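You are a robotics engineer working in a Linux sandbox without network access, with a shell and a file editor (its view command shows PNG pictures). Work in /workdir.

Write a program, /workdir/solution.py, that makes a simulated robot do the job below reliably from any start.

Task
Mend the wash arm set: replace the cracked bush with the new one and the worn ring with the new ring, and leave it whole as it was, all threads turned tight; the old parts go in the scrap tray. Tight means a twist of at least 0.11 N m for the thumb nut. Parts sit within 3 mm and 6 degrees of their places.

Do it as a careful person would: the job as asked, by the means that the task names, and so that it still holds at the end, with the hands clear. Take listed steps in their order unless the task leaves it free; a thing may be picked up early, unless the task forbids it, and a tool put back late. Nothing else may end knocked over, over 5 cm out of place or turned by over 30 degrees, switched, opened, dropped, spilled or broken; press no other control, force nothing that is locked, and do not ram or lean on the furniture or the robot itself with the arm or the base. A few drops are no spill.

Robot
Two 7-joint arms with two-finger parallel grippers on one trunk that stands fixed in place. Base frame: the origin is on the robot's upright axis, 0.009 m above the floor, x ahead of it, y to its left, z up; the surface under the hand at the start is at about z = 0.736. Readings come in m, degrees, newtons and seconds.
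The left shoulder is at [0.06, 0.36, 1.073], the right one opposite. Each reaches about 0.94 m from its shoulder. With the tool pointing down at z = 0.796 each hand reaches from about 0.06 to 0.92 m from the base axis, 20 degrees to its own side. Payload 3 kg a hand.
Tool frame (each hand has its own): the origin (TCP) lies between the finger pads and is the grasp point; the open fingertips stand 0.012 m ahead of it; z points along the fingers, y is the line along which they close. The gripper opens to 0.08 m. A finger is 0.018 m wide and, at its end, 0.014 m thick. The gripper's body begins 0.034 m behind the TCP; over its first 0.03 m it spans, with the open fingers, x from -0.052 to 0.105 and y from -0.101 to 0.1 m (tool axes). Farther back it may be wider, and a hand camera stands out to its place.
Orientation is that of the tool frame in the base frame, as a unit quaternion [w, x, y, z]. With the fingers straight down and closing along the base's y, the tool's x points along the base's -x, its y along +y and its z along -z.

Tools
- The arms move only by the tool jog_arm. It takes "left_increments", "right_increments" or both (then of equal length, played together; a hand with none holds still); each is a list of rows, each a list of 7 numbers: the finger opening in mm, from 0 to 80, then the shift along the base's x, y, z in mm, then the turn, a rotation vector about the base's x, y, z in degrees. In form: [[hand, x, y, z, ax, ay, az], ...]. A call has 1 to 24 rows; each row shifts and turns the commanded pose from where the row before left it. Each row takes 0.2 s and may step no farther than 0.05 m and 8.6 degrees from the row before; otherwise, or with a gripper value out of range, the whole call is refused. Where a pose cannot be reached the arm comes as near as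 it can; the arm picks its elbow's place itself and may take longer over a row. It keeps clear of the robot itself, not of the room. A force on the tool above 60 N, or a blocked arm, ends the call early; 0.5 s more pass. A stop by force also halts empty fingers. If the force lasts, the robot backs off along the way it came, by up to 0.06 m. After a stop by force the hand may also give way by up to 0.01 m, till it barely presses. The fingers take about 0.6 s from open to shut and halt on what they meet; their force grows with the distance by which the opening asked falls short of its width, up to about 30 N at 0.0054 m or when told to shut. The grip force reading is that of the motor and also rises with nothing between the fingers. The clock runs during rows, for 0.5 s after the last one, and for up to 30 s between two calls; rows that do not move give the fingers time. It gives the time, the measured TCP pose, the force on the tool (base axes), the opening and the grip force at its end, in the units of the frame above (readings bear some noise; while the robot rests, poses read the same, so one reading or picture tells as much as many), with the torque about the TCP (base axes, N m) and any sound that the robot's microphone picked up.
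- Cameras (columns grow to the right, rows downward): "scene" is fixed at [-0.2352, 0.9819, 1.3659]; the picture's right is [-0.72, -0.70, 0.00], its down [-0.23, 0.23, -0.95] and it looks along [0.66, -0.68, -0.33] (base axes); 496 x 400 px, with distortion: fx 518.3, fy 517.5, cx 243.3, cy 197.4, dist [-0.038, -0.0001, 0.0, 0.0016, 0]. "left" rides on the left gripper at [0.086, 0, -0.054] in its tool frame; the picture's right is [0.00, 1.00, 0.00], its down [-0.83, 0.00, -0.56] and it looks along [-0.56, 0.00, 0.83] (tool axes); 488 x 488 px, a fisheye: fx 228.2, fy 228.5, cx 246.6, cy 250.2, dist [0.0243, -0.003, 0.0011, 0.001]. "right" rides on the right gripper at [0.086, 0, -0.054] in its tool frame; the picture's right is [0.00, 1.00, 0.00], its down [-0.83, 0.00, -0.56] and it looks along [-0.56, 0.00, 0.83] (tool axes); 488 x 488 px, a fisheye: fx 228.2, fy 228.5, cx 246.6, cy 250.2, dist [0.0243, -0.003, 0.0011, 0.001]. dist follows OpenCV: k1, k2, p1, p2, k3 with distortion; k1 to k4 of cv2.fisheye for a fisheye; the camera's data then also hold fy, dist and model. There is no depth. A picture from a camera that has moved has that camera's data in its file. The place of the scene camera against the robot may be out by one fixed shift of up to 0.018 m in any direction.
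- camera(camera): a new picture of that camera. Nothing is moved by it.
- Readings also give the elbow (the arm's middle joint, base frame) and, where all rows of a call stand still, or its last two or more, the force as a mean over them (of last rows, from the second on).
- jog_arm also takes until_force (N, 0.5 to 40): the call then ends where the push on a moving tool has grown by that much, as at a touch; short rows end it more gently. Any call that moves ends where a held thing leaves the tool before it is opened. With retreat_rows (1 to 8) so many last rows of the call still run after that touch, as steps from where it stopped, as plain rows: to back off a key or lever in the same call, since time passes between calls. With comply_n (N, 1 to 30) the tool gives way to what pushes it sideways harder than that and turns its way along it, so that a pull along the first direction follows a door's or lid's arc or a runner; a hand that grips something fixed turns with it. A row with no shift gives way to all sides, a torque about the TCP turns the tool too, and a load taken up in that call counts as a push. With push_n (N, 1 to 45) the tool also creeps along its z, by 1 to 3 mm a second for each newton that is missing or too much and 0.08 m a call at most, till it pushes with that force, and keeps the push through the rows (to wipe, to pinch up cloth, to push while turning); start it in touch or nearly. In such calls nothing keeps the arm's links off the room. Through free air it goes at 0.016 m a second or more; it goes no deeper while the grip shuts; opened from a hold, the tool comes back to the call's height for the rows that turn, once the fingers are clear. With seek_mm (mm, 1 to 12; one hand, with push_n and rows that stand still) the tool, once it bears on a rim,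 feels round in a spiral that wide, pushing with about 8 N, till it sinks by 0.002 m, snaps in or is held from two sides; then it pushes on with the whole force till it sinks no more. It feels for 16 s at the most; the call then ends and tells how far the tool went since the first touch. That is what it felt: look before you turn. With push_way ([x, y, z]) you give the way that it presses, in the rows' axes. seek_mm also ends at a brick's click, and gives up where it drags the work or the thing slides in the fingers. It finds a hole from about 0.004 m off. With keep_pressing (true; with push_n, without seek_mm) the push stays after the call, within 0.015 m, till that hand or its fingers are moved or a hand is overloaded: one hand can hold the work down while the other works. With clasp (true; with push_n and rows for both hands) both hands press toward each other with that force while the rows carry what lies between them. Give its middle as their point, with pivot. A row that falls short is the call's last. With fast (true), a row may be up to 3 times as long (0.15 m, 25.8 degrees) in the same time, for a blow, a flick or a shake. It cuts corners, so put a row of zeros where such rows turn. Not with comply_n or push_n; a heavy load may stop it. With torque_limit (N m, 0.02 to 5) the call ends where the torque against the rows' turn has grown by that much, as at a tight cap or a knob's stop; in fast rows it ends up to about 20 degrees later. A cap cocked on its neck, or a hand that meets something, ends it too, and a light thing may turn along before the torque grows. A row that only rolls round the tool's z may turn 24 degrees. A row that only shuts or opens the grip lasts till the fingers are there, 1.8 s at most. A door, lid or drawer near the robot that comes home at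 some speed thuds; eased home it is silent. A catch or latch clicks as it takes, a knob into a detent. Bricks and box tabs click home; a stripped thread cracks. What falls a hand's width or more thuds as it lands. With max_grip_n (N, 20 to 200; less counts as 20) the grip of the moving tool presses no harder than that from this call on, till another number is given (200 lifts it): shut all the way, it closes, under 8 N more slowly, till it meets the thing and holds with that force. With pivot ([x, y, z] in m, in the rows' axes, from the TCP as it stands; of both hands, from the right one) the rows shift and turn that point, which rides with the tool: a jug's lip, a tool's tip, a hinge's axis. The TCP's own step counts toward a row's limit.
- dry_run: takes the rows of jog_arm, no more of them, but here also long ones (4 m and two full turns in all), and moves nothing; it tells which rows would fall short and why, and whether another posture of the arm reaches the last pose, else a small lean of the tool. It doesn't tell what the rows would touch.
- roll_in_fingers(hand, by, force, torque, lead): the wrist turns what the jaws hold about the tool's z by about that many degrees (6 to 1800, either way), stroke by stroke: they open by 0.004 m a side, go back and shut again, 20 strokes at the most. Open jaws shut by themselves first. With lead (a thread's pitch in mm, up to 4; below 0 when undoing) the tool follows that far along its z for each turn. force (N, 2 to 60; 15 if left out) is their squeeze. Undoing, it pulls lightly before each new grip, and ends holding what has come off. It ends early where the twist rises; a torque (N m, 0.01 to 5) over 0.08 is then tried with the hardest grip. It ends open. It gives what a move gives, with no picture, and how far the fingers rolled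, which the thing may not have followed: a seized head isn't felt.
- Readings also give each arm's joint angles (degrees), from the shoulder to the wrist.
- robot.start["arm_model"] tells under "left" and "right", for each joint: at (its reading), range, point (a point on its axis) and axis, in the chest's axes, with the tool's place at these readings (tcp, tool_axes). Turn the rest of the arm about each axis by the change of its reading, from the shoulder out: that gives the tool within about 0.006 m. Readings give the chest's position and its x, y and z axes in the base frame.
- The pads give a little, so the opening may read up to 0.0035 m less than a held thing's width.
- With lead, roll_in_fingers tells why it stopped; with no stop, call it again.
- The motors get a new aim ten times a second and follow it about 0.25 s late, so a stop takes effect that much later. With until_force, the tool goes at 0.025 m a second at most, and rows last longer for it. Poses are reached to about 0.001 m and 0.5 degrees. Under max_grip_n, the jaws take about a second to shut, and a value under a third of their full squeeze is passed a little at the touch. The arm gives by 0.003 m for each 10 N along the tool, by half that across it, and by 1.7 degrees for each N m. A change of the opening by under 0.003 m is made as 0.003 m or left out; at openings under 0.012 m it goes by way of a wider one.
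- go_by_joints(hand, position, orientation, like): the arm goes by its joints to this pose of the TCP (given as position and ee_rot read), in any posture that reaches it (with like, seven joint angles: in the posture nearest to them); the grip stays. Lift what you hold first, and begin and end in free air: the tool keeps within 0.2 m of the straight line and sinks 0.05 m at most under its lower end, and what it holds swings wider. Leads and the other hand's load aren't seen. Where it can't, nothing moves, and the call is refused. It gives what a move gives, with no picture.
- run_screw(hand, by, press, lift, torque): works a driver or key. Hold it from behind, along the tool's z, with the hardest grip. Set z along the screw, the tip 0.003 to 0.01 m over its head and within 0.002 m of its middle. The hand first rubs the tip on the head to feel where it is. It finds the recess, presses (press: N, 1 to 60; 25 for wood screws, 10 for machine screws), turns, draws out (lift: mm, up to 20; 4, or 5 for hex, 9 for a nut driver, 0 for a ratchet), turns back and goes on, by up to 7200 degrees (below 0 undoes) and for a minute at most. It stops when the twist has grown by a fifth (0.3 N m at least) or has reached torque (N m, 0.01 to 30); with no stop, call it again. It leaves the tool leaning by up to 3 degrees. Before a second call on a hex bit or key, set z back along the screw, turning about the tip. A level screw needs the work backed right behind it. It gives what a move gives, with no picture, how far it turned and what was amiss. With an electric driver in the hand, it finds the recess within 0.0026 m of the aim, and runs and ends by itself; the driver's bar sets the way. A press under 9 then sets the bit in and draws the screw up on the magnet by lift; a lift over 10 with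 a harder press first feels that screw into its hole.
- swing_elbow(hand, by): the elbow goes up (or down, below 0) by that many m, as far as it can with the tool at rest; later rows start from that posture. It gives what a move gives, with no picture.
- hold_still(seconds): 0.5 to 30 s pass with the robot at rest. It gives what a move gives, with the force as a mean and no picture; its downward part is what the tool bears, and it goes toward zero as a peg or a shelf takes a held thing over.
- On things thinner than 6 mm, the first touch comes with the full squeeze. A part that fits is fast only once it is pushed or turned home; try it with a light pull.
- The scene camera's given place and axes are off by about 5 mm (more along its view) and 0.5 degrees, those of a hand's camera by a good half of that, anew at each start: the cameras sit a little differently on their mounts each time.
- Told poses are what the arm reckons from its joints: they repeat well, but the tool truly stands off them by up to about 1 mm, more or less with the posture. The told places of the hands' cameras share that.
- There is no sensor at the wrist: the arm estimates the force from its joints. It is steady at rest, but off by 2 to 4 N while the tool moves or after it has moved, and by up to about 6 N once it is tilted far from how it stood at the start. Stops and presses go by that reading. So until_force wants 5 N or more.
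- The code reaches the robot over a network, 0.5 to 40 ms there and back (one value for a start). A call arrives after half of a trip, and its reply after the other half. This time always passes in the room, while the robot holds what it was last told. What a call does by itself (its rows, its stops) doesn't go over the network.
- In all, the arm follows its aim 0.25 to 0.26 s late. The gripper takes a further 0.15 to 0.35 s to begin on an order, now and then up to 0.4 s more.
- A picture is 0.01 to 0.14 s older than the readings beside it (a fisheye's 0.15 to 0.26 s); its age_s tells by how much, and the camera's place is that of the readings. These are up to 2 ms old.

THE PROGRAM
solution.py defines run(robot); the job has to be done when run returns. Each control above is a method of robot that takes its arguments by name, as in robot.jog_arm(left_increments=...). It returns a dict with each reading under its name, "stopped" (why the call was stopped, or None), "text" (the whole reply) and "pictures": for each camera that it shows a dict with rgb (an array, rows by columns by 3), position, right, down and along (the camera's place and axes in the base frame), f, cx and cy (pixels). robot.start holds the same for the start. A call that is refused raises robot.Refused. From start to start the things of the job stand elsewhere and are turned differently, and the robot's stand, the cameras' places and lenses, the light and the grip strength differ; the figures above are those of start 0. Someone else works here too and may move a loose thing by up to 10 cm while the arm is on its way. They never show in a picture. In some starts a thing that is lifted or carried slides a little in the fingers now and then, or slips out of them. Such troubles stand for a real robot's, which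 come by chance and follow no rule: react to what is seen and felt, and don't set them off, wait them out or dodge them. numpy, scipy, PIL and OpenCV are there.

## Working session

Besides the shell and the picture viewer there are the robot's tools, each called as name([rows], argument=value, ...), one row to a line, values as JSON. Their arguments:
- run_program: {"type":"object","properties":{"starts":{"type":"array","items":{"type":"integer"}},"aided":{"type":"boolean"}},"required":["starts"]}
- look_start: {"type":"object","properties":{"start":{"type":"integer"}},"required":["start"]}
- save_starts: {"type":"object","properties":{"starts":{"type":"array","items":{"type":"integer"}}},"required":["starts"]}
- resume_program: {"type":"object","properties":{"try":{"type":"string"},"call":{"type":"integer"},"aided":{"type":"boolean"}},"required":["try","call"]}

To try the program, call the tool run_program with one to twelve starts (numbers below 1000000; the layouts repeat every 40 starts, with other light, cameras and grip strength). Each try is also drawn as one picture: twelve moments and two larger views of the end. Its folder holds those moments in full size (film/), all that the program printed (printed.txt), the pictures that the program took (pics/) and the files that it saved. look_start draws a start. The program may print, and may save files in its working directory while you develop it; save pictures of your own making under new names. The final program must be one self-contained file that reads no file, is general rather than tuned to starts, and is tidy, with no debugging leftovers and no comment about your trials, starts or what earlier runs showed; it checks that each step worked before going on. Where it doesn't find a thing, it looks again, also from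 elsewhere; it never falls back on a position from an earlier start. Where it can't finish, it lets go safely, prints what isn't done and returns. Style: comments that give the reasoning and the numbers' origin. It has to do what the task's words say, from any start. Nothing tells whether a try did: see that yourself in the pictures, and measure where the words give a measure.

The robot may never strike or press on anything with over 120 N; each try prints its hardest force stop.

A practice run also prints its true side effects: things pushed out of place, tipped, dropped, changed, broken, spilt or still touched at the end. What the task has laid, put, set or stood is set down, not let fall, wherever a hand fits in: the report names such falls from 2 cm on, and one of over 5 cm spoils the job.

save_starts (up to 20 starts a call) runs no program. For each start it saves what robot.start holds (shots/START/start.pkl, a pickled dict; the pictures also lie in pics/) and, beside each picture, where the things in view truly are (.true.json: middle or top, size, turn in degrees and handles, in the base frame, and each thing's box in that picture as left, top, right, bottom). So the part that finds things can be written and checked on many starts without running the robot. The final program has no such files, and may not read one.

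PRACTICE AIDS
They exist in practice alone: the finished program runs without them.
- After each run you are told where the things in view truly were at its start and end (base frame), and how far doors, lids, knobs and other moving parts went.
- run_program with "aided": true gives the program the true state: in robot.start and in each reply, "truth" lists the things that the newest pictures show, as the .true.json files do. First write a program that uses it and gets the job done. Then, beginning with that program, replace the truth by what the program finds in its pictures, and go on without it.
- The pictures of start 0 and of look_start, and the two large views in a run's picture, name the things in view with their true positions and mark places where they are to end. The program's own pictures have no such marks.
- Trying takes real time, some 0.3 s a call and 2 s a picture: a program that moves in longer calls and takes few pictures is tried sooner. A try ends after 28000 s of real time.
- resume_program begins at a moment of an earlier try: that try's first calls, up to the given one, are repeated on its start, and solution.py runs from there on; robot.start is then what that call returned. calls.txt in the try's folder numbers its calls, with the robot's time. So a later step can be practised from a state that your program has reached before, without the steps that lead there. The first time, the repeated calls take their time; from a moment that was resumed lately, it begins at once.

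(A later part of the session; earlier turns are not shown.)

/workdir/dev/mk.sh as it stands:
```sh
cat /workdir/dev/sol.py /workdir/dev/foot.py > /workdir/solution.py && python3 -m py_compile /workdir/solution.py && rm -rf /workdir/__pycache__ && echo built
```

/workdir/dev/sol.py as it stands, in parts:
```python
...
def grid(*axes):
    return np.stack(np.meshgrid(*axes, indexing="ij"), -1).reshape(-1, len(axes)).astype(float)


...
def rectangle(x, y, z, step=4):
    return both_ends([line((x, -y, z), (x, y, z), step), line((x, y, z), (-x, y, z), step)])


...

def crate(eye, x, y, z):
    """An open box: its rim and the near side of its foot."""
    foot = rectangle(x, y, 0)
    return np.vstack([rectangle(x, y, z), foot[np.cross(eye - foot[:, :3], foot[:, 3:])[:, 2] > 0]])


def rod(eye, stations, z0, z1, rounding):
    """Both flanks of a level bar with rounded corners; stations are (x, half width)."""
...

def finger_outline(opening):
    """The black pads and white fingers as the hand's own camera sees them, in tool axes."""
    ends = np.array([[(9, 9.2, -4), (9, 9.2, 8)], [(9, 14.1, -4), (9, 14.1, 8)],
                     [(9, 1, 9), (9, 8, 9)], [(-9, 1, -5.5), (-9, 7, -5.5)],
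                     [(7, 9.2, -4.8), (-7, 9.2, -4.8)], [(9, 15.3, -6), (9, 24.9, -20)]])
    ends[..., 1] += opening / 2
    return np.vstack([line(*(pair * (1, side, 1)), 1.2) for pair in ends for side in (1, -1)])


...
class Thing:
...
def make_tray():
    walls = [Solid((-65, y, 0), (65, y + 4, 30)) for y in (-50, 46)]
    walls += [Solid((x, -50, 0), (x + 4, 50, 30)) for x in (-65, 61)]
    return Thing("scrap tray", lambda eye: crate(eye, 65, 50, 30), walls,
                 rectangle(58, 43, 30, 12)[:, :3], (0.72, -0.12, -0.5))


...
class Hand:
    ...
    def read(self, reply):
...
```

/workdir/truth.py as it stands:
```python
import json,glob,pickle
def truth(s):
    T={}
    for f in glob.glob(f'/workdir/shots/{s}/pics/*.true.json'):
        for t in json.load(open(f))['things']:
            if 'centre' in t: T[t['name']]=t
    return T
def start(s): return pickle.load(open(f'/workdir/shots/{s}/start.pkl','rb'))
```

View /tmp/a.png

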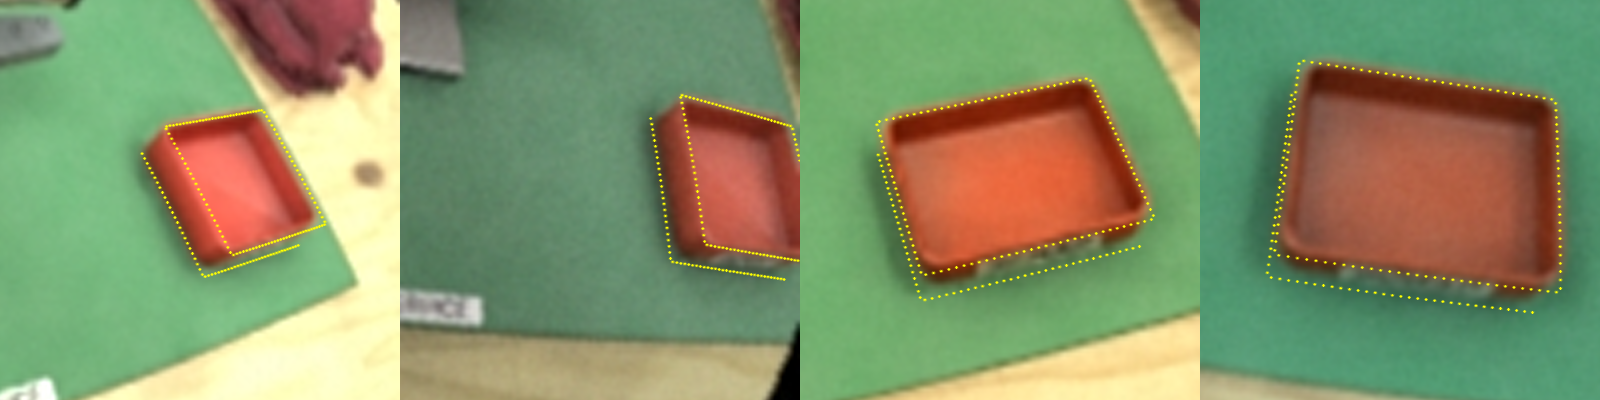

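```bash
cd /workdir/dev; python3 - <<'E'
s=open('sol.py').read()
s=s.replace('''def crate(eye, x, y, z):
    """An open box: its rim and the near side of its foot."""
    foot = rectangle(x, y, 0)
    return np.vstack([rectangle(x, y, z), foot[np.cross(eye - foot[:, :3], foot[:, 3:])[:, 2] > 0]])


''','')
s=s.replace('''def finger_outline(opening):''','''def tray_outline(eye):
    """Its rim and the near side of its narrower foot."""
    foot = rectangle(59, 44, 2)
    return np.vstack([rectangle(64.5, 49.5, 29), foot[np.cross(eye - foot[:, :3], foot[:, 3:])[:, 2] > 0]])


def finger_outline(opening):''')
s=s.replace('''Thing("scrap tray", lambda eye: crate(eye, 65, 50, 30), walls,
                 rectangle(58, 43, 30, 12)[:, :3], (0.72, -0.12, -0.5))''','''Thing("scrap tray", tray_outline, walls, grid(range(-54, 55, 12), range(-40, 41, 10), [29]), (0.9, -0.35, -0.7))''')
open('sol.py','w').write(s)
E
python3 o1.py | awk '{print $1, $(NF-19),$(NF-17),$(NF-16), $(NF-14),$(NF-13),$(NF-12),$(NF-11),$(NF-7),$(NF-6),$(NF-2),$(NF-1)}' | paste - - ; sh mk.sh
```

```text
0 stand 2.3 0.78 tray v0 38.8 0.62 1.4 0.92 2.2 0.96	1 stand 2.7 0.66 tray v0 2.5 0.71 2.8 0.82 2.5 0.79
2 stand 3.0 0.67 tray v0 1.8 0.72 2.2 0.81 3.5 0.93	3 stand 3.4 0.65 tray v0 3.5 0.81 2.5 0.78 2.6 0.94
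4 stand 2.9 0.69 tray v0 3.4 0.67 0.8 0.77 0.8 0.79	5 stand 0.3 0.75 tray v0 0.9 0.64 0.7 0.82 0.2 0.71
6 stand 2.0 0.59 tray v0 3.6 0.83 8.0 0.78 2.3 0.74	7 stand 2.9 0.69 tray v0 1.5 0.76 4.6 0.84 4.3 0.81
8 -0.7 -0.2 0.71/0.45 stand v0 5.8 0.72 4.0 0.82 2.0 0.69	9 stand 2.5 0.68 tray v0 3.6 0.85 4.7 0.80 3.3 0.80
10 stand 0.8 0.61 tray v0 28.4 0.48 2.1 0.85 0.4 0.85	11 stand 2.4 0.72 tray v1 50.1 0.49 2.1 0.76 1.4 0.69
12 stand 1.2 0.68 tray v0 3.4 0.70 1.6 0.84 2.8 0.92	13 stand 2.0 0.61 tray v0 4.0 0.80 2.4 0.79 1.6 0.88
14 stand 5.4 0.67 tray v0 14.3 0.58 3.7 0.79 4.5 0.88	15 stand 3.6 0.58 tray v0 2.6 0.73 6.5 0.70 6.7 0.74
16 stand 2.4 0.63 tray v0 3.7 0.82 0.2 0.90 2.8 0.87	17 stand 4.5 0.70 tray v0 4.1 0.69 3.7 0.74 2.6 0.71
18 stand 0.1 0.71 tray v0 1.3 0.81 1.0 0.82 0.9 0.73	19 stand 4.0 0.61 tray v0 4.8 0.80 6.5 0.77 4.5 0.87
20 | v0 3.2 | tray NONE 0.85 1.8 0.79 3.3 0.94	21 stand 2.9 0.63 tray v1 4.9 0.81 2.2 0.76 1.6 0.79
22 stand 0.6 0.77 tray v1 3.8 0.79 1.3 0.86 0.8 0.77	23 stand 3.2 0.63 tray v0 1.8 0.82 3.0 0.94 5.3 0.57
24 stand 1.2 0.71 tray v0 1.5 0.71 0.8 0.83 2.2 0.70	25 stand 2.8 0.65 tray v0 3.6 0.71 2.7 0.75 1.6 0.77
26 stand 3.2 0.65 tray v0 5.4 0.85 1.2 0.81 0.6 0.86	27 stand 0.6 0.68 tray v1 4.3 0.67 7.2 0.89 1.3 0.82
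28 stand 6.7 0.82 tray v0 3.7 0.62 6.9 0.87 5.0 0.87	29 | v0 2.3 | tray NONE 0.80 2.6 0.85 0.8 0.89
30 stand 3.6 0.68 tray v0 43.6 0.55 2.2 0.76 3.2 0.71	31 stand 4.0 0.66 tray v0 1.7 0.72 4.7 0.61 2.2 0.81
32 stand 1.2 0.62 tray v0 1.2 0.79 3.2 0.73 6.0 0.54	33 stand 4.7 0.79 tray v0 6.9 0.73 3.3 0.90 3.5 0.93
34 stand 1.1 0.66 tray v0 4.1 0.83 1.8 0.77 2.4 0.70	35 stand 4.5 0.70 tray v0 3.0 0.68 2.8 0.84 2.7 0.87
36 stand 3.5 0.59 tray v0 5.8 0.74 3.9 0.74 5.1 0.67	37 stand 4.9 0.65 tray v1 1.3 0.83 2.3 0.74 1.5 0.75
38 stand 2.5 0.65 tray v0 3.4 0.75 2.9 0.87 1.1 0.81	39 stand 1.6 0.71 tray v0 4.0 0.85 2.8 0.87 2.9 0.89
built
```

run_program(starts=[0,1,4], aided=true)

```text
start 0: the program ran to its end; ended at 153 s after 87 calls; force stops 0; side effects: none; picture: runs/012_start0/film.png
truly, at the start (base frame, m): new bush middle [0.572, 0.203, 0.75], turned 152.0 degrees; grey wash arm middle [0.771, 0.03, 0.812], turned -78.0 degrees; new ring middle [0.453, 0.095, 0.743], turned 96.0 degrees; steel rinse arm middle [0.771, 0.03, 0.851], turned -78.0 degrees; thumb nut middle [0.771, 0.03, 0.872], turned -78.0 degrees; cracked bush middle [0.771, 0.03, 0.79], turned -78.0 degrees; worn ring middle [0.771, 0.03, 0.833], turned -78.0 degrees; scrap tray top [0.734, -0.295, 0.746], turned -78.0 degrees; service stand middle [0.771, 0.03, 0.809], turned -78.0 degrees; green kit board middle [0.742, 0.024, 0.739], turned -78.0 degrees; scrap tray middle [0.734, -0.295, 0.757], turned -78.0 degrees
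truly, at the end (base frame, m): new bush middle [0.572, 0.203, 0.75], turned 152.0 degrees; grey wash arm middle [0.772, 0.03, 0.812], turned -78.0 degrees; new ring middle [0.453, 0.095, 0.743], turned 96.0 degrees; steel rinse arm middle [0.588, -0.009, 0.753], turned -77.0 degrees; thumb nut middle [0.71, 0.282, 0.751], turned 29.0 degrees; cracked bush middle [0.772, 0.03, 0.79], turned -78.0 degrees; worn ring middle [0.668, 0.004, 0.749], turned -17.0 degrees; scrap tray top [0.734, -0.295, 0.746], turned -78.0 degrees; green kit board middle [0.742, 0.024, 0.739], turned -78.0 degrees; service stand middle [0.771, 0.03, 0.809], turned -78.0 degrees; scrap tray middle [0.734, -0.295, 0.757], turned -78.0 degrees; wash arm leaflet middle [1.01, 0.082, 0.869], turned -78.0 degrees

    self.persist(part, attempt)
    ~~~~~~~~~~~~^^^^^^^^^^^^^^^
  File "solution.py", line 1321, in persist
    if attempt():
       ~~~~~~~^^
  File "solution.py", line 1353, in attempt
    hand = self.pick_up(part, taker, 0)
  File "solution.py", line 1487, in new
    try: r = old(self, *a, **k)
             ~~~^^^^^^^^^^^^^^^
  File "solution.py", line 1129, in pick_up
    ways = [(taker, lean)] * (part.pose.tilt < 8) + [(taker, 0), (other, 0), (taker, LEAN), (other, LEAN)]
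           ~~~~~~~~~~~~~~~~^~~~~~~~~~~~~~~~~~~~~~
TypeError: can't multiply sequence by non-int of type 'numpy.bool'

start 1: the program ran to its end; ended at 197 s after 121 calls; force stops 0; side effects: none; picture: runs/012_start1/film.png
truly, at the start (base frame, m): new bush middle [0.629, 0.335, 0.751], turned -154.0 degrees; grey wash arm middle [0.683, 0.136, 0.813], turned -87.0 degrees; new ring middle [0.559, 0.329, 0.75], turned 141.0 degrees; steel rinse arm middle [0.683, 0.136, 0.852], turned -87.0 degrees; thumb nut middle [0.683, 0.136, 0.873], turned -87.0 degrees; cracked bush middle [0.683, 0.136, 0.791], turned -87.0 degrees; worn ring middle [0.683, 0.136, 0.834], turned -87.0 degrees; scrap tray top [0.596, -0.179, 0.747], turned -87.0 degrees; scrap tray middle [0.596, -0.179, 0.758], turned -87.0 degrees; service stand middle [0.683, 0.136, 0.809], turned -87.0 degrees; green kit board middle [0.653, 0.135, 0.74], turned -87.0 degrees
truly, at the end (base frame, m): new bush middle [0.628, 0.335, 0.751], turned -154.0 degrees; grey wash arm middle [0.567, 0.1, 0.757], turned -87.0 degrees; new ring middle [0.559, 0.329, 0.75], turned 141.0 degrees; steel rinse arm middle [0.497, 0.127, 0.754], turned -87.0 degrees; thumb nut middle [0.662, 0.394, 0.752], turned 7.0 degrees; cracked bush middle [0.688, -0.001, 0.751], turned -82.0 degrees; worn ring middle [0.595, -0.213, 0.754], turned -87.0 degrees; scrap tray top [0.596, -0.179, 0.747], turned -87.0 degrees; service stand middle [0.683, 0.137, 0.809], turned -87.0 degrees; green kit board middle [0.653, 0.135, 0.74], turned -87.0 degrees; scrap tray middle [0.596, -0.179, 0.758], turned -87.0 degrees; wash arm leaflet middle [0.927, 0.15, 0.87], turned -87.0 degrees; red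 crew t-shirt middle [0.772, -0.422, 0.781], its own corners (two of the hem, then the upper outer ends) [[0.679, -0.435, 0.74], [0.781, -0.403, 0.738], [0.699, -0.555, 0.749], [0.7, -0.366, 0.738]], the middle of its top edge [0.884, -0.447, 0.741], 12% lying open

    self.persist(part, attempt)
    ~~~~~~~~~~~~^^^^^^^^^^^^^^^
  File "solution.py", line 1321, in persist
    if attempt():
       ~~~~~~~^^
  File "solution.py", line 1353, in attempt
    hand = self.pick_up(part, taker, 0)
  File "solution.py", line 1487, in new
    try: r = old(self, *a, **k)
             ~~~^^^^^^^^^^^^^^^
  File "solution.py", line 1129, in pick_up
    ways = [(taker, lean)] * (part.pose.tilt < 8) + [(taker, 0), (other, 0), (taker, LEAN), (other, LEAN)]
           ~~~~~~~~~~~~~~~~^~~~~~~~~~~~~~~~~~~~~~
TypeError: can't multiply sequence by non-int of type 'numpy.bool'

start 4: the program ran to its end; ended at 145 s after 89 calls; force stops 0; side effects: none; picture: runs/012_start4/film.png
truly, at the start (base frame, m): new bush middle [0.693, 0.309, 0.765], turned -83.0 degrees; grey wash arm middle [0.788, 0.195, 0.827], turned -76.0 degrees; new ring middle [0.566, 0.342, 0.764], turned -129.0 degrees; steel rinse arm middle [0.788, 0.195, 0.866], turned -76.0 degrees; thumb nut middle [0.788, 0.195, 0.887], turned -76.0 degrees; cracked bush middle [0.788, 0.195, 0.805], turned -76.0 degrees; worn ring middle [0.788, 0.195, 0.848], turned -76.0 degrees; scrap tray top [0.763, -0.131, 0.761], turned -76.0 degrees; scrap tray middle [0.763, -0.131, 0.772], turned -76.0 degrees
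truly, at the end (base frame, m): new bush middle [0.694, 0.309, 0.765], turned -83.0 degrees; grey wash arm middle [0.788, 0.193, 0.827], turned -76.0 degrees; new ring middle [0.566, 0.342, 0.764], turned -129.0 degrees; steel rinse arm middle [0.606, 0.15, 0.768], turned -76.0 degrees; thumb nut middle [0.729, 0.447, 0.766], turned 29.0 degrees; cracked bush middle [0.788, 0.193, 0.805], turned -76.0 degrees; worn ring middle [0.696, 0.024, 0.764], turned -46.0 degrees; scrap tray top [0.763, -0.131, 0.761], turned -76.0 degrees; scrap tray middle [0.763, -0.131, 0.772], turned -76.0 degrees; green kit board middle [0.759, 0.188, 0.754], turned -76.0 degrees; service stand middle [0.788, 0.193, 0.823], turned -76.0 degrees; wash arm leaflet middle [1.025, 0.256, 0.884], turned -76.0 degrees

    self.persist(part, attempt)
    ~~~~~~~~~~~~^^^^^^^^^^^^^^^
  File "solution.py", line 1321, in persist
    if attempt():
       ~~~~~~~^^
  File "solution.py", line 1353, in attempt
    hand = self.pick_up(part, taker, 0)
  File "solution.py", line 1487, in new
    try: r = old(self, *a, **k)
             ~~~^^^^^^^^^^^^^^^
  File "solution.py", line 1129, in pick_up
    ways = [(taker, lean)] * (part.pose.tilt < 8) + [(taker, 0), (other, 0), (taker, LEAN), (other, LEAN)]
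           ~~~~~~~~~~~~~~~~^~~~~~~~~~~~~~~~~~~~~~
TypeError: can't multiply sequence by non-int of type 'numpy.bool'
```

```bash
cd /workdir; cut -c1-210 runs/012_start1/log.txt | head -300 | grep -v "^ *File\|~~" | sed 's/  */ /g'
```

```text
 0.0 #0 > survey
 0.0 #0 view 0 left mount [0.8 3.7 1.6] [0.03, 0.0, -0.0]
 0.0 #0 view 1 right mount [-2.3 1.2 0.7] [-0.03, -0.0, -0.0]
 0.0 #0 see stand v1 g4 m 0.66 vis 0.93 [680.8 137.6 741.7] err [-2.2 1.6 -0.8] yaw 0.3 tilt 0.0/0 0.02s
 0.0 #0 > calibrate
 4.2 #1 jog_ r 11 [-126.2 -411. -34.6 0. -0. -0.1] -> [ 399.4 -530.9 1042.2] o 80.1 F [ 1.1 0.8 -0.1] M [0.01, 0.16, -0.06] 
 6.1 #2 jog_ l 7 [ 94.8 -254.5 -59.6 0. -0. 3.2] -> [610.6 133. 977.9] o 80.1 F [ 1.3 2.9 -1.1] M [-0.17, 0.21, 0.01] 
 6.1 #3 view 2 left mount [0.7 3.8 1.3] [-0.02, -0.0, 0.02]
 6.1 #3 see stand v2 g1 m 0.96 vis 0.52 [683.3 134.8 741.7] err [ 0.3 -1.2 -0.8] yaw -0.1 tilt 0.0/0 0.01s
 9.6 #4 jog_ l 12 [ 72.7 1.8 -70.2 -0.3 0.3 -89.9] -> [684.1 136.4 907.4] o 80.1 F [-0.2 1.6 -1.7] M [-0.24, 0.01, 0.13] 
 9.6 #5 view 3 left mount [0.8 3.9 1.1] [-0.05, 0.0, 0.04]
 9.6 #5 see stand v3 g1 m 0.75 vis 0.74 [682.8 136.2 741.7] err [-0.2 0.2 -0.8] yaw -0.2 tilt 0.0/0 0.01s
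 13.9 #6 jog_ l 16 [ -1.3 -0.2 0.3 -0.4 -0.5 -120.1] -> [682. 136.3 907.1] o 80.1 F [-1. 1.4 -1.1] M [-0.05, -0.12, -0.03] 
 13.9 #7 view 4 left mount [0.8 3.8 1.3] [-0.02, -0.0, 0.02]
 13.9 #7 see stand v4 g1 m 0.81 vis 0.49 [683.1 136.2 741.7] err [ 0.1 0.2 -0.8] yaw 0.4 tilt 0.0/0 0.01s
 13.9 #7 see scrap tray v2 g4 NONE [(0.7, 0.96), (0.51, 0.97), (0.6, 0.96), (0.46, 0.97)] 0.03s
 13.9 #7 see scrap tray v3 g4 NONE [(0.69, 0.75), (0.52, 0.82), (0.46, 0.66), (0.44, 0.77)] 0.03s
 13.9 #7 see scrap tray v4 g4 NONE [(0.61, 1.0), (0.67, 0.35), (0.58, 0.87), (0.48, 0.38)] 0.03s
 13.9 #7 see scrap tray v1 g4 m 0.65 vis 0.82 [ 593. -177.3 743.6] err [-3. 1.7 0.6] yaw 0.8 tilt 0.0/0 0.03s
 13.9 #7 see new bush v2 g4 m 0.84 vis 1.00 [628.7 334. 743.7] err [-0.4 -1.1 0.7] tilt 0.5/0 0.03s
 13.9 #7 see new ring v2 g4 m 0.93 vis 1.00 [559.2 328.3 743.2] err [ 0.2 -0.8 0.2] tilt 0.5/0 0.02s
 13.9 #7 > lay_aside thumb nut
 13.9 #7 > pick_up thumb nut left 0
 13.9 #7 > unscrew
 30.2 #8 jog_ l 1 [ 1. -0.2 2.5 0. 0.1 0.2] -> [682.9 135.4 909.4] o 48.0 F [-1.1 1. -0.8] M [0.01, -0.12, -0.09] 
 30.2 #8 > straddle_nut -206.7667226541456
 30.2 #9 view 5 left mount [0.9 3.8 1.3] [-0.18, -0.11, -0.22]
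 30.2 #9 see stand v5 g1 m 0.96 vis 0.49 [682.9 136.3 743.6] err [-0.1 0.3 1.1] yaw 0.7 tilt 0.0/0 0.01s
 30.2 #9 see thumb nut v5 g1 m 0.80 vis 1.00 [682.9 136.5 864.3] err [-0.1 0.5 0.3] tilt 0.0/0 0.01s
 30.2 #9 > descend left 16
 31.4 #10 jog_ l 1 [ 0. 0.9 -13.1 0. 0.1 -0.1] -> [682.6 136.1 896.4] o 48.0 F [-1. 1.2 -2.7] M [-0.06, -0.03, 0.16] 
 32.6 #11 jog_ l 1 [ 0.3 0.2 -16.1 0. 0.1 0.1] {'until_force': 7} -> [683.4 136.3 880.4] o 48.0 F [-0.6 -0.8 -0.8] M [0.1, -0.13, 0.28] 
 34.6 #12 jog_ l 2 [ 0. 0. 0.1 0. 0. 20. ] -> [683.4 136.3 880.5] o 35.0 F [-1.6 0.5 -1.4] M [0.09, -0.42, 0.13] 
 35.9 #13 jog_ l 2 [ 0. 0. 0. 0. 0. -19.8] -> [683.3 135.8 880.7] o 48.0 F [ 0. 1.3 -2.8] M [0.0, 0.05, -0.02] 
 35.9 #13 > straddle_nut -206.7667226541456
 35.9 #14 view 6 left mount [0.9 3.8 1.3] [-0.18, -0.11, -0.22]
 35.9 #14 see stand v6 g1 m 0.95 vis 0.51 [682.8 136.5 743.6] err [-0.2 0.5 1.1] yaw 0.7 tilt 0.0/0 0.01s
 35.9 #14 see thumb nut v6 g1 m 0.73 vis 1.00 [682.7 136.6 864.4] err [-0.3 0.6 0.4] tilt 0.0/0 0.01s
 37.2 #15 jog_ l 1 [-0.5 0.7 -0.3 0.3 -0.4 -0.1] -> [682.7 137.1 879.8] o 48.0 F [-1.7 0.9 -2.1] M [0.01, -0.18, 0.04] 
 40.7 #16 jog_ l 13 [ 0. 0. 0.9 0. 0. 264. ] -> [683.4 136.8 880.6] o 34.3 F [ 0.5 -3.5 -2.3] M [0.04, -0.11, 0.07] 
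 44.2 #17 jog_ l 13 [ 0. 0. 0. 0. 0. -264.7] -> [683.2 136.7 882. ] o 48.4 F [-2.1 0.5 -1.8] M [0.01, -0.23, 0.0] 
 44.2 #17 > straddle_nut -206.7667226541456
 44.2 #18 view 7 left mount [0.9 3.8 1.3] [-0.18, -0.11, -0.22]
 44.2 #18 see stand v7 g1 m 0.96 vis 0.50 [682.9 136.6 743.6] err [-0.1 0.6 1.1] yaw 0.6 tilt 0.0/0 0.01s
 44.2 #18 see thumb nut v7 g1 m 0.77 vis 1.00 [682.9 136.7 865.4] err [-0.1 0.7 0.4] tilt 0.0/0 0.01s
 48.3 #19 jog_ l 13 [ 0. 0. 0.9 0. 0. 264. ] -> [683.2 136.6 882.3] o 34.1 F [ 1.1 -0.9 -1.4] M [-0.01, 0.01, -0.02] 
 51.8 #20 jog_ l 13 [ 0. 0. 0. 0. 0. -263.6] -> [682.6 137.1 883.2] o 48.2 F [-2. 0.7 -2. ] M [0.06, -0.18, 0.02] 
 51.8 #20 > straddle_nut -206.7667226541456
 51.8 #21 view 8 left
 51.8 #21 see stand v8 g1 m 0.98 vis 0.49 [682.6 136.5 743.6] err [-0.4 -0.5 1.1] yaw 0.7 tilt 0.0/0 0.01s
 51.8 #21 see thumb nut v8 g1 m 0.81 vis 1.00 [682.6 136.6 866.2] err [-0.4 -0.4 0.2] tilt 0.0/0 0.01s
 55.8 #22 jog_ l 13 [ 0. 0. 0.9 0. 0. 264. ] -> [683.6 137.5 883.8] o 34.5 F [-0.9 0.3 -0.4] M [-0.08, -0.21, 0.04] 
 59.3 #23 jog_ l 13 [ 0. 0. 0. 0. 0. -264.] -> [683.4 136.9 884.6] o 47.5 F [-0.2 0.7 -1.1] M [0.0, -0.02, 0.03] 
 59.3 #23 > straddle_nut -206.7667226541456
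 59.3 #24 view 9 left
 59.3 #24 see stand v9 g1 m 0.97 vis 0.49 [682.7 136.6 743.6] err [-0.3 -0.4 1.1] yaw 0.7 tilt 0.0/0 0.01s
 59.3 #24 see thumb nut v9 g1 m 0.77 vis 1.00 [682.6 136.6 867.3] err [-0.4 -0.4 0.3] tilt 0.0/0 0.01s
 60.6 #25 jog_ l 1 [-0.7 -0.3 -1.3 -0.3 0.4 0.5] -> [681.9 136.4 882.4] o 47.5 F [-0.2 -0.3 -1.4] M [0.24, -0.03, 0.0] 
 64.1 #26 jog_ l 13 [ 0. 0. 0.9 0. 0. 264. ] -> [683.3 137.3 883.3] o 35.0 F [ 2.9 -0.4 -3. ] M [0.02, -0.06, -0.06] 
 68.0 #27 jog_ l 13 [ 0. 0. 0. 0. 0. -264.7] -> [682.6 137. 883.8] o 48.0 F [-0.6 1.9 -0.9] M [-0.11, -0.03, -0.04] 
 68.0 #27 > straddle_nut -206.7667226541456
 68.0 #28 view 10 left
 68.0 #28 see stand v10 g1 m 0.96 vis 0.49 [682.9 136.6 743.6] err [-0.1 -0.4 1.1] yaw 0.7 tilt 0.0/0 0.01s
 68.0 #28 see thumb nut v10 g1 m 0.73 vis 1.00 [682.9 136.7 868.3] err [-0.1 -0.3 0.3] tilt 0.0/0 0.01s
 72.1 #29 jog_ l 13 [ 0. 0. 0.9 0. 0. 264. ] -> [683.3 137. 884.9] o 35.0 F [ 2.7 0. -3.2] M [-0.07, -0.21, -0.06] 
 75.6 #30 jog_ l 13 [ 0. 0. 0. 0. 0. -264.4] -> [682.6 137.2 884.9] o 48.0 F [-1.2 0.4 -2. ] M [0.13, -0.22, 0.02] 
 75.6 #30 > straddle_nut -206.7667226541456
 75.6 #31 view 11 left
 75.6 #31 see stand v11 g1 m 0.96 vis 0.49 [683. 136.7 743.6] err [-0. -0.3 1.1] yaw 0.7 tilt 0.0/0 0.01s
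 75.6 #31 see thumb nut v11 g1 m 0.72 vis 1.00 [682.9 136.9 868.9] err [-0.1 -0.1 -0.1] tilt 0.0/0 0.01s
 76.8 #32 jog_ l 1 [ 0.4 -0.5 -0. 0.1 -0. 0.9] -> [682.7 136.3 884.7] o 48.0 F [-1.3 0.3 -3.1] M [0.13, -0.08, -0.06] 
 80.3 #33 jog_ l 13 [ 0. 0. 0.9 0. 0. 264. ] -> [683. 136.9 885.6] o 34.5 F [ 2.3 2.1 -3.8] M [-0.1, -0.11, 0.01] 
 83.9 #34 jog_ l 13 [ 0. 0. 0. 0. 0. -264.7] -> [682.7 136.4 885.9] o 47.5 F [-1.2 0.7 -1.2] M [0.03, -0.23, -0.04] 
 83.9 #34 > straddle_nut -206.7667226541456
 83.9 #35 view 12 left
 83.9 #35 see stand v12 g1 m 0.97 vis 0.49 [682.7 136.6 743.6] err [-0.3 -0.4 1.1] yaw 0.7 tilt 0.0/0 0.01s
 83.9 #35 see thumb nut v12 g1 m 0.78 vis 1.00 [682.7 136.8 869.9] err [-0.3 -0.2 -0.1] tilt 0.0/0 0.01s
 87.9 #36 jog_ l 13 [ 0. 0. 0.9 0. 0. 264. ] -> [683.1 136.6 886.9] o 34.1 F [-0.4 0.3 -1.6] M [0.06, 0.02, -0.08] 
 91.4 #37 jog_ l 13 [ 0. 0. 0. 0. 0. -263.6] -> [683.2 136.1 887. ] o 48.2 F [ 0.1 -0.1 -0.5] M [0.14, -0.08, -0.03] 
 91.4 #37 > straddle_nut -206.7667226541456
 91.4 #38 view 13 left
 91.4 #38 see stand v13 g1 m 0.98 vis 0.49 [682.6 136.6 743.6] err [-0.4 -0.4 1.1] yaw 0.7 tilt 0.0/0 0.01s
 91.4 #38 see thumb nut v13 g1 m 0.77 vis 1.00 [682.6 136.7 870.9] err [-0.4 -0.3 0.9] tilt 0.0/0 0.01s
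 92.7 #39 jog_ l 1 [-0.6 0.5 -0.1 -0.2 0.1 0.2] -> [682. 137. 887.3] o 48.2 F [-0.6 0.2 -1.9] M [0.15, -0.2, 0.05] 
 96.2 #40 jog_ l 13 [ 0. 0. 0.9 0. 0. 264. ] -> [683.2 137.5 888.2] o 34.3 F [ 1.8 0.4 -2.4] M [-0.04, -0.05, 0.02] 
 97.2 #41 jog_ l 1 [ 0. 0. 5. -0.2 -0.3 -0. ] {'until_force': 6} -> [683.1 137.4 888.2] o 34.3 F [ 4.1 0.6 -1.9] M [0.05, 0.02, 0.1] stopped in row 1 (left hand): the force on the tool changed by as
 97.9 #42 jog_ l 1 [ 0.1 0.1 0. -0.2 -0.3 -0. ] -> [683.1 137.4 888.2] o 34.3 F [ 2.9 1.2 -1.3] M [0.26, 0.24, 0.13] 
 101.8 #43 jog_ l 13 [ 0. 0. 0. 0. 0. -264.2] -> [682.2 137.3 887.9] o 48.4 F [ 0.3 -0.9 -3.1] M [0.23, 0.04, 0.08] 
 101.8 #43 > straddle_nut -206.7667226541456
 101.8 #44 view 14 left
 101.8 #44 see stand v14 g1 m 0.97 vis 0.49 [682.6 136.5 743.6] err [-0.4 -0.5 1.1] yaw 0.6 tilt 0.0/0 0.01s
 101.8 #44 see thumb nut v14 g1 m 0.73 vis 1.00 [682.4 136.7 871.7] err [-0.6 -0.3 0.7] tilt 0.0/0 0.01s
 103.0 #45 jog_ l 1 [ 0.4 -0.8 -0.2 -0.3 0.2 0.4] -> [682.8 136.3 888.2] o 48.4 F [-0.5 -0.5 -2.5] M [0.15, -0.05, 0.04] 
 106.6 #46 jog_ l 13 [ 0. 0. 0.9 0. 0. 264. ] -> [682.6 136.9 889. ] o 35.0 F [-0.6 1.2 -2.6] M [0.0, -0.06, 0.07] 
 107.3 #47 jog_ l 1 [ 0. 0. 5. -0.2 -0.4 -0. ] {'until_force': 6} -> [682.5 136.2 894. ] o 35.0 F [-1.3 1.1 -2. ] M [0.02, -0.13, -0.08] 
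 107.3 #47 > lift left
 108.0 #48 jog_ l 1 [0. 0. 1. 0.2 0.3 0. ] {'until_force': 12} -> [682.4 136.4 895.1] o 35.0 F [-0.3 1.3 -2.4] M [-0.04, 0.0, -0.06] 
 108.7 #49 jog_ l 1 [ 0. 0. 14.5 -0.2 -0.3 -0. ] -> [682.1 136.1 909.3] o 35.0 F [ 1. -0.2 -4. ] M [0.1, 0.16, 0.02] 
 108.7 #49 > lay_down left left 0
 108.7 #49 > carry_to left 12
 113.1 #51 jog_ l 19 [ -19.9 258.5 0.3 -0.2 0.1 -144.5] -> [663.4 394.8 909.4] o 35.0 F [ 0.2 0.5 -2.9] M [-0.05, -0.21, -0.15] 
 113.1 #52 view 15 left
 113.1 #52 see thumb nut v15 g10 m 0.77 vis 1.00 [663.2 393.9 893. ] err [ 0.2 -1.1 -0. ] tilt 0.2/1 0.07s
 113.1 #52 see new bush v15 g1 m 0.89 vis 1.00 [628.2 334.1 743.5] err [ 0.3 -0.8 0.5] tilt 0.6/0 0.01s
 113.1 #52 see new ring v15 g1 m 0.93 vis 1.00 [558. 327.4 742.5] err [-0.9 -1.5 -0.5] tilt 0.8/0 0.01s
 113.1 #52 > set_down left 12
 115.2 #53 jog_ l 5 [ -1.2 -0.2 -135.2 0.1 -0.4 0.1] -> [662.8 395. 775.4] o 35.0 F [-0.9 1.2 -2.4] M [0.01, -0.15, 0.08] 
 116.8 #54 jog_ l 2 [ -0.6 -0.4 -23.3 -0.3 -0. -0. ] {'until_force': 7} -> [662.4 394.5 759.8] o 35.0 F [-1. 1.3 -2.2] M [0.01, -0.17, 0.09] stopped in row 2 (left hand): the force on the tool chan
 118.0 #55 jog_ l 1 [0. 0. 0. 0. 0. 0.] -> [662.3 394.6 759.7] o 48.0 F [-1.1 1.2 -2.1] M [0.0, -0.17, 0.08] 
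 119.3 #56 jog_ l 4 [ -0.1 0. 149.9 0.1 0.1 -0. ] -> [661.8 395.1 908.9] o 48.0 F [-1.3 0.5 -3.2] M [0.09, -0.19, 0.1] 
 119.3 #57 view 16 left
 119.3 #57 see thumb nut v16 g1 m 0.73 vis 1.00 [662.3 392.6 746. ] err [0.4 0.9 2.7] tilt 15.0/0 0.01s
 119.3 #57 > lay_aside steel rinse arm
 119.3 #57 > pick_up steel rinse arm left 0
 119.3 #57 > reach_for steel rinse arm
 121.7 #59 jog_ l 7 [ 20.8 -258.6 0.7 0.2 0. 0.3] -> [682.8 135.9 910. ] o 55.9 F [-0.7 2.2 -0.9] M [-0.12, 0.02, 0.03] 
 121.7 #60 view 17 left
 121.7 #60 see stand v17 g1 m 0.96 vis 0.75 [682.9 136.4 743.6] err [-0.1 -0.6 1.1] yaw 0.1 tilt 0.0/0 0.01s
 121.7 #60 see steel rinse arm v17 g5 m 0.64 vis 0.91 [682.8 136.5 841.6] err [-0.2 -0.5 0.6] yaw 0.2 tilt 0.0/0 0.05s
 121.7 #60 > descend left 10
 123.4 #61 jog_ l 2 [ 0.1 0.5 -43.4 -0.1 -0.1 -0.2] -> [683.5 136.6 867.3] o 55.9 F [ 0.8 -0.3 -3. ] M [0.14, 0.05, 0.14] 
 124.3 #62 jog_ l 1 [ -0.6 -0.2 -10.7 -0. -0. -0.1] {'until_force': 7} -> [682.4 136.6 856. ] o 55.9 F [-0.7 1.1 -1.8] M [0.1, -0.08, 0.11] 
 126.1 #63 jog_ l 1 [0. 0. 0. 0. 0. 0.] -> [682.4 136.6 856.2] o 36.1 F [-0.7 1.4 -1.5] M [0.03, -0.05, 0.11] 
 126.1 #63 > lift left
 127.7 #64 jog_ l 2 [ 0. 0. 26. 0. -0.2 -0. ] {'until_force': 12} -> [683.1 136.3 882.4] o 36.1 F [-2.4 0.4 -5.7] M [0.07, -0.23, -0.1] 
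 128.4 #65 jog_ l 1 [ 0. 0. 27.2 0. -0.1 0. ] -> [682.8 136.9 908.5] o 36.1 F [-0.9 1.1 -4.2] M [0.07, -0.13, 0.01] 
 128.4 #65 > lay_down left left 0
 128.4 #65 > carry_to left 12
 130.1 #67 jog_ l 5 [-186. -9.6 1.1 -0.2 0.2 -0. ] -> [496.5 126.9 910.3] o 36.1 F [-1.9 1.2 -3.4] M [0.12, -0.18, -0.05] 
 130.1 #68 view 18 left
 130.1 #68 see steel rinse arm v18 g10 m 0.40 vis 0.82 [496.6 128.7 895.8] err [-0.4 0.4 0.7] yaw 0.6 tilt 6.4/1 0.13s
 130.1 #68 see stand v18 g1 m 0.93 vis 0.61 [682.2 136.3 743.6] err [-0.8 -0.7 1.1] yaw 0.2 tilt 0.0/0 0.01s
 130.1 #68 > set_down left 12
 132.1 #69 jog_ l 4 [ 0.3 0.4 -107.8 0.1 0.2 -0. ] -> [497.1 127.3 802.9] o 36.1 F [-1.2 2.1 -2.6] M [-0.02, -0.15, 0.06] 
 134.8 #70 jog_ l 3 [ -0.3 0. -52.8 0.1 0.2 -0. ] {'until_force': 7} -> [496.9 126.6 758.1] o 36.1 F [-2.8 0.5 1.2] M [0.8, -0.06, 0.35] stopped in row 3 (left hand): the force on the tool chang
 135.9 #71 jog_ l 1 [0. 0. 0. 0. 0. 0.] -> [496.8 126.7 758. ] o 48.0 F [-1.9 -0.4 -2. ] M [0.19, -0.1, 0.18] 
 137.2 #72 jog_ l 4 [ 0. 0.6 151.6 -0. -0. -0. ] -> [496.6 128.7 908.9] o 48.0 F [ 1.2 -0.1 -2.7] M [0.2, 0.1, -0.05] 
 137.2 #73 view 19 left
 137.2 #73 see steel rinse arm v19 g1 m 0.58 vis 0.99 [496.9 126.3 743.2] err [-0.2 -0.6 0.2] yaw 0.1 tilt 0.5/0 0.01s
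 137.2 #73 > scrap worn ring
 137.2 #73 > pick_up worn ring right 0
 137.2 #73 > reach_for worn ring
 139.5 #75 jog_ l 5 [185.6 7.6 0.7 0.1 -0.4 0.2] -> [682.4 135.6 909.4] o 51.0 F [-1.3 1.7 -1.5] M [-0.1, -0.2, 0.03] 
 139.5 #76 view 20 left
 139.5 #76 see stand v20 g1 m 0.96 vis 0.75 [682.8 136.3 743.6] err [-0.2 -0.7 1.1] yaw 0.1 tilt 0.0/0 0.01s
 139.5 #76 see steel rinse arm v20 g1 m 0.60 vis 0.99 [496.1 126. 741.6] err [-1. -1. -1.4] yaw 2.8 tilt 0.8/0 0.01s
 139.5 #76 see worn ring v20 g1 m 0.75 vis 0.86 [682.5 136.4 827.2] err [ 0.5 -0.6 0.2] tilt 0.0/0 0.01s
 139.5 #76 > descend left 10
 141.2 #77 jog_ l 3 [ 0.4 0.7 -55.3 -0.2 0.1 -0.2] -> [682.6 135.8 855.5] o 51.0 F [-0.5 1.6 -3.1] M [-0.07, 0.02, 0.03] 
 142.2 #78 jog_ l 1 [ 0.2 0.5 -11.4 0.1 0.2 0.2] {'until_force': 7} -> [682.5 136.7 842.6] o 51.0 F [-0.6 1.3 -2.4] M [-0.04, -0.07, 0.17] 
 144.0 #79 jog_ l 1 [0. 0. 0. 0. 0. 0.] -> [682.7 136.8 843.2] o 28.8 F [-1.6 0.9 -2. ] M [0.0, -0.11, 0.11] 
 144.0 #79 > lift left
 146.1 #80 jog_ l 3 [ 0. 0. 40. -0. 0.1 -0. ] {'until_force': 12} -> [682.8 137.1 882.9] o 28.8 F [-1.7 0.4 -1.4] M [0.02, -0.15, -0.07] 
 146.8 #81 jog_ l 1 [ 0. 0. 26.7 0. -0.3 -0. ] -> [682.9 137.3 909.8] o 28.8 F [-1.5 1.3 -3.2] M [-0.05, -0.14, -0.06] 
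 146.8 #81 > carry_to left 8
 149.7 #83 jog_ l 9 [ -87.5 -350.1 -0.2 0.2 -0.2 -0.1] -> [ 595.3 -212.1 909.4] o 28.8 F [-1.5 2.3 -1.7] M [-0.23, -0.23, 0.06] 
 149.7 #84 view 21 left
 149.7 #84 see worn ring v21 g10 m 0.77 vis 0.98 [ 595.1 -213.8 893.6] err [ 0. -0.7 -0.4] tilt 0.7/0 0.09s
 149.7 #84 see scrap tray v21 g1 NONE [(0.51, 1.0)] 0.01s
 149.7 #84 see scrap tray v21 g4 NONE [(0.51, 1.0), (0.52, 1.0), (0.5, 0.79), (0.41, 1.0)] 0.03s
 149.7 #84 > set_down left 8
 152.2 #85 jog_ l 5 [ 0.1 -0.7 -131.7 -0.1 0.4 -0.2] -> [ 596.2 -213.9 779.4] o 28.8 F [-0.4 1.9 -1.9] M [-0.05, -0.04, -0.06] 
 153.7 #86 jog_ l 2 [ -0.8 1.1 -24. 0.1 -0.2 0.3] {'until_force': 7} -> [ 594.8 -212.9 763.2] o 28.8 F [-1.3 1. -0.8] M [0.1, -0.1, 0.05] stopped in row 2 (left hand): the force on the tool chan
 154.8 #87 jog_ l 1 [0. 0. 0. 0. 0. 0.] -> [ 594.8 -212.9 763.1] o 37.8 F [-1.5 0.7 -1.5] M [0.12, -0.1, 0.05] 
 156.2 #88 jog_ l 4 [ 0.6 0.1 146.5 -0.1 -0.1 -0.1] -> [ 595.7 -212.9 908.9] o 37.8 F [-0.4 2.2 -2.5] M [-0.16, 0.03, 0.08] 
 156.2 #89 view 22 left
 156.2 #89 see worn ring v22 g1 m 0.89 vis 1.00 [ 594.6 -213.3 747.6] err [-0.3 -0.3 0.6] tilt 0.6/0 0.01s
 156.2 #89 > lay_aside grey wash arm
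 156.2 #89 > pick_up grey wash arm left 0
 156.2 #89 > reach_for grey wash arm
 159.4 #91 jog_ l 11 [ 83.4 418.1 0.7 -0.1 -0.1 -0.2] -> [679.9 204.5 910.5] o 57.9 F [-1.7 0.7 -2.4] M [0.15, -0.11, 0.0] 
 159.4 #92 view 23 left
 159.4 #92 see stand v23 g1 m 0.95 vis 0.76 [681.8 136.6 743.6] err [-1.2 -0.4 1.1] yaw 0.3 tilt 0.0/0 0.01s
 159.4 #92 see scrap tray v23 g1 m 0.69 vis 0.69 [ 594.8 -179.1 743.6] err [-1.2 -0.1 0.6] yaw 1.0 tilt 0.0/0 0.01s
 159.4 #92 see steel rinse arm v23 g1 m 0.58 vis 0.99 [494.7 125. 741.1] err [-2.4 -2.1 -1.9] yaw 2.9 tilt 0.7/0 0.01s
 159.4 #92 see worn ring v23 g1 m 0.81 vis 1.00 [ 593. -215.1 748.1] err [-1.8 -1.5 1. ] tilt 5.2/0 0.01s
 159.4 #92 see new bush v23 g1 m 0.84 vis 1.00 [627.7 334.1 742.9] err [-0.2 -1. -0.1] tilt 0.9/0 0.01s
 159.4 #92 see new ring v23 g1 m 0.91 vis 1.00 [557.6 328.1 741.9] err [-1.3 -0.9 -1.1] tilt 0.6/0 0.01s
 159.4 #92 see grey wash arm v23 g5 m 0.71 vis 0.82 [681.6 136.2 799. ] err [-0.4 -0.8 -0. ] yaw 0.2 tilt 0.0/0 0.06s
 159.4 #92 > descend left 10
 161.5 #93 jog_ l 5 [ -1.9 1. -86.4 0. -0.2 0.4] -> [676.9 205.6 824.3] o 57.9 F [-0.1 1. -1. ] M [0.08, -0.02, -0.1] 
 162.5 #94 jog_ l 1 [ 1.1 -0.1 -10.2 0.3 0.3 -0.1] {'until_force': 7} -> [678.5 205.5 813.4] o 57.9 F [-0.7 1.2 -1.5] M [0.04, -0.04, 0.18] 
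 164.1 #95 jog_ l 1 [0. 0. 0. 0. 0. 0.] -> [678.6 205.5 813.5] o 37.2 F [-0.8 1.4 -1.6] M [0.01, -0.03, 0.17] 
 164.1 #95 > lift left
 167.3 #96 jog_ l 4 [ 0. 0. 68. -0. 0. 0.] {'until_force': 12} -> [678.6 205.6 882.1] o 37.2 F [-2.8 2.2 -4. ] M [0.01, -0.28, -0.01] 
 168.2 #97 jog_ l 1 [ 0. 0. 27.5 -0. 0. 0. ] -> [678.3 206. 909.1] o 37.2 F [-0.4 0.3 -2.3] M [0.26, -0.04, 0.06] 
 168.2 #97 > lay_down left left 0
 168.2 #97 > carry_to left 12
 169.6 #99 jog_ l 3 [-116.1 -36.2 0.5 -0.3 -0. -0.1] -> [562.1 169.2 910.3] o 37.2 F [-0.7 0.8 -3.9] M [0.14, -0.04, 0.08] 
 169.6 #100 view 24 left
 169.6 #100 see grey wash arm v24 g10 m 0.60 vis 0.37 [565.2 99. 896.4] err [-0.7 -0.7 1.4] yaw -0.8 tilt 1.4/0 0.11s
 169.6 #100 see new bush v24 g1 m 0.89 vis 1.00 [629. 334.5 743. ] err [ 0.9 -0.6 0. ] tilt 0.7/0 0.01s
 169.6 #100 see new ring v24 g1 m 0.81 vis 1.00 [558.9 328.7 742.2] err [ 0. -0.4 -0.8] tilt 1.4/0 0.01s
 169.6 #100 > set_down left 12
 172.0 #101 jog_ l 5 [ 0.1 0.6 -136.6 0. -0.2 0.3] -> [562.1 169.9 773.3] o 37.2 F [-1. 0.8 -3.4] M [0.2, -0.21, 0.08] 
 173.5 #102 jog_ l 2 [ 0.1 -0.1 -23.8 0.2 0. -0.3] {'until_force': 7} -> [562.8 169.5 757.6] o 37.2 F [ 1.1 1.5 -3.6] M [-0.09, 0.08, 0.03] stopped in row 2 (left hand): the force on the tool chan
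 174.6 #103 jog_ l 1 [0. 0. 0. 0. 0. 0.] -> [562.8 169.6 757.5] o 50.2 F [ 0.3 1.2 -3. ] M [-0.1, -0.13, 0.07] 
 176.1 #104 jog_ l 4 [ -0.6 0.2 152.1 0.2 0. 0. ] -> [561.2 169.9 910.4] o 50.2 F [-0.8 1.3 -2.5] M [0.01, -0.1, -0.15] 
 176.1 #105 view 25 left
 176.1 #105 see grey wash arm v25 g1 m 0.63 vis 0.98 [566.3 99.3 743. ] err [-0.6 -0.5 -0. ] yaw 0.3 tilt 0.9/0 0.02s
 176.1 #105 > scrap cracked bush
 176.1 #105 > pick_up cracked bush right 0
 176.1 #105 > reach_for cracked bush
 180.3 #107 jog_ l 15 [117.9 -34.6 -0.8 19.9 -42.3 -68. ] -> [679.2 135.1 908.4] o 62.0 F [-2.8 -1.7 -2.3] M [0.38, -0.15, 0.23] 
 180.3 #108 view 26 left
 180.3 #108 see stand v26 g1 m 0.90 vis 0.83 [682.2 136.5 743.6] err [-0.8 -0.5 1.1] yaw 0.1 tilt 0.0/0 0.01s
 180.3 #108 see thumb nut v26 g1 m 0.44 vis 1.00 [662.8 392.4 745.7] err [0.7 1.6 2.1] tilt 20.7/0 0.01s
 180.3 #108 see new bush v26 g1 m 0.87 vis 1.00 [627.9 334.7 742.8] err [-0. -0.3 -0.2] tilt 0.9/0 0.01s
 180.3 #108 see new ring v26 g1 m 0.92 vis 1.00 [557.5 329.5 742.1] err [-1.4 0.4 -0.9] tilt 1.4/0 0.01s
 180.3 #108 see cracked bush v26 g1 m 0.82 vis 0.74 [681.8 136.4 782.8] err [-0.2 -0.6 -0.2] tilt 0.0/0 0.01s
 180.3 #108 > descend left 10
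 182.2 #109 jog_ l 4 [ 0.3 0.2 -98.3 0.1 0. -0. ] -> [680. 135.8 810.2] o 62.0 F [-3.6 -0.5 -3.7] M [0.48, -0.35, 0.09] 
 183.1 #110 jog_ l 1 [ -0.5 -0.5 -10.1 0.1 0.2 -0. ] {'until_force': 7} -> [679.2 134.7 800. ] o 62.0 F [-3.6 -0.6 -2.7] M [0.39, -0.32, 0.29] 
 184.7 #111 jog_ l 1 [0. 0. 0. 0. 0. 0.] -> [679.3 134.7 800. ] o 40.5 F [-3.5 -0.5 -2.7] M [0.39, -0.33, 0.27] 
 184.7 #111 > lift left
 188.6 #112 jog_ l 5 [ 0. 0. 84. -0.4 -0.2 -0. ] {'until_force': 12} -> [679.6 134.6 884.2] o 40.3 F [-3.8 -1.1 -2.3] M [0.33, -0.24, 0.06] 
 189.3 #113 jog_ l 1 [ 0. 0. 25.4 0.1 0. 0. ] -> [679.4 135.5 908.4] o 40.3 F [-4. -2.1 -4.4] M [0.48, -0.54, 0.21] 
 189.3 #113 > lay_down left right 0
 189.3 #113 > carry_to left 12
 190.8 #115 jog_ l 4 [ 5. -138.7 1.2 0.2 -0.1 4.8] -> [684.3 -3.6 911. ] o 40.3 F [-4.2 -0.5 -3.3] M [0.28, -0.36, 0.04] 
 190.8 #116 view 27 left
 190.8 #116 see cracked bush v27 g10 m 0.80 vis 1.00 [685.8 -2.7 893.2] err [-0.5 -0.2 -0.9] tilt 5.9/0 0.09s
 190.8 #116 see stand v27 g1 m 0.99 vis 0.86 [682.3 136.4 743.6] err [-0.7 -0.6 1.1] yaw 0.2 tilt 0.0/0 0.01s
 190.8 #116 see thumb nut v27 g1 m 0.53 vis 1.00 [661.8 389.6 744.8] err [0.1 0.4 0.4] tilt 32.4/0 0.01s
 190.8 #116 see new bush v27 g1 m 0.80 vis 1.00 [628.2 334.9 742.2] err [ 0.3 -0.1 -0.8] tilt 0.4/0 0.01s
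 190.8 #116 see new ring v27 g1 m 0.91 vis 1.00 [557.5 330.3 742. ] err [-1.3 1. -1. ] tilt 3.6/0 0.01s
 190.8 #116 > set_down left 12
 193.1 #117 jog_ l 5 [ 0.1 0.4 -131.4 -0.3 0.2 0.1] -> [684.1 -3.6 779.3] o 40.3 F [-4.1 -1.8 -3.7] M [0.43, -0.38, 0.17] 
 194.8 #118 jog_ l 2 [ 0.3 0.4 -25.9 -0. -0. 0.2] {'until_force': 7} -> [684.3 -2.7 760. ] o 40.3 F [-4.4 -1.3 0.6] M [0.45, -0.23, 0.45] stopped in row 2 (left hand): the force on the tool chan
 195.7 #119 jog_ l 1 [0. 0. 0. 0. 0. 0.] -> [684.2 -2.6 759.9] o 54.3 F [-3.5 -2. -1. ] M [0.39, -0.23, 0.43] 
 197.0 #120 jog_ l 4 [ 0.2 -0.6 149.7 0. -0.2 0.2] -> [684. -3.7 910.1] o 54.3 F [-3.9 -0.6 -2. ] M [0.34, -0.38, 0.03] 
 197.0 #121 view 28 left
 197.0 #121 see cracked bush v28 g1 m 0.97 vis 1.00 [686.9 -1.4 743.4] err [-1.1 -0.2 0.4] tilt 1.5/0 0.01s
 197.0 #121 > pick_up cracked bush right 0
 197.0 #121 Traceback (most recent call last):
 try: _run0(_Rec(robot))
 steps[0][1]()
 ("put the cracked bush in the tray", lambda: self.scrap(self.bench.old_bush)),
 try: r = old(self, *a, **k)
 self.persist(part, attempt)
 if attempt():
 hand = self.pick_up(part, taker, 0)
 try: r = old(self, *a, **k)
 ways = [(taker, lean)] * (part.pose.tilt < 8) + [(taker, 0), (other, 0), (taker, LEAN), (other, LEAN)]
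TypeError: can't multiply sequence by non-int of type 'numpy.bool'

 197.0 #121 cpu 19.650013704
```

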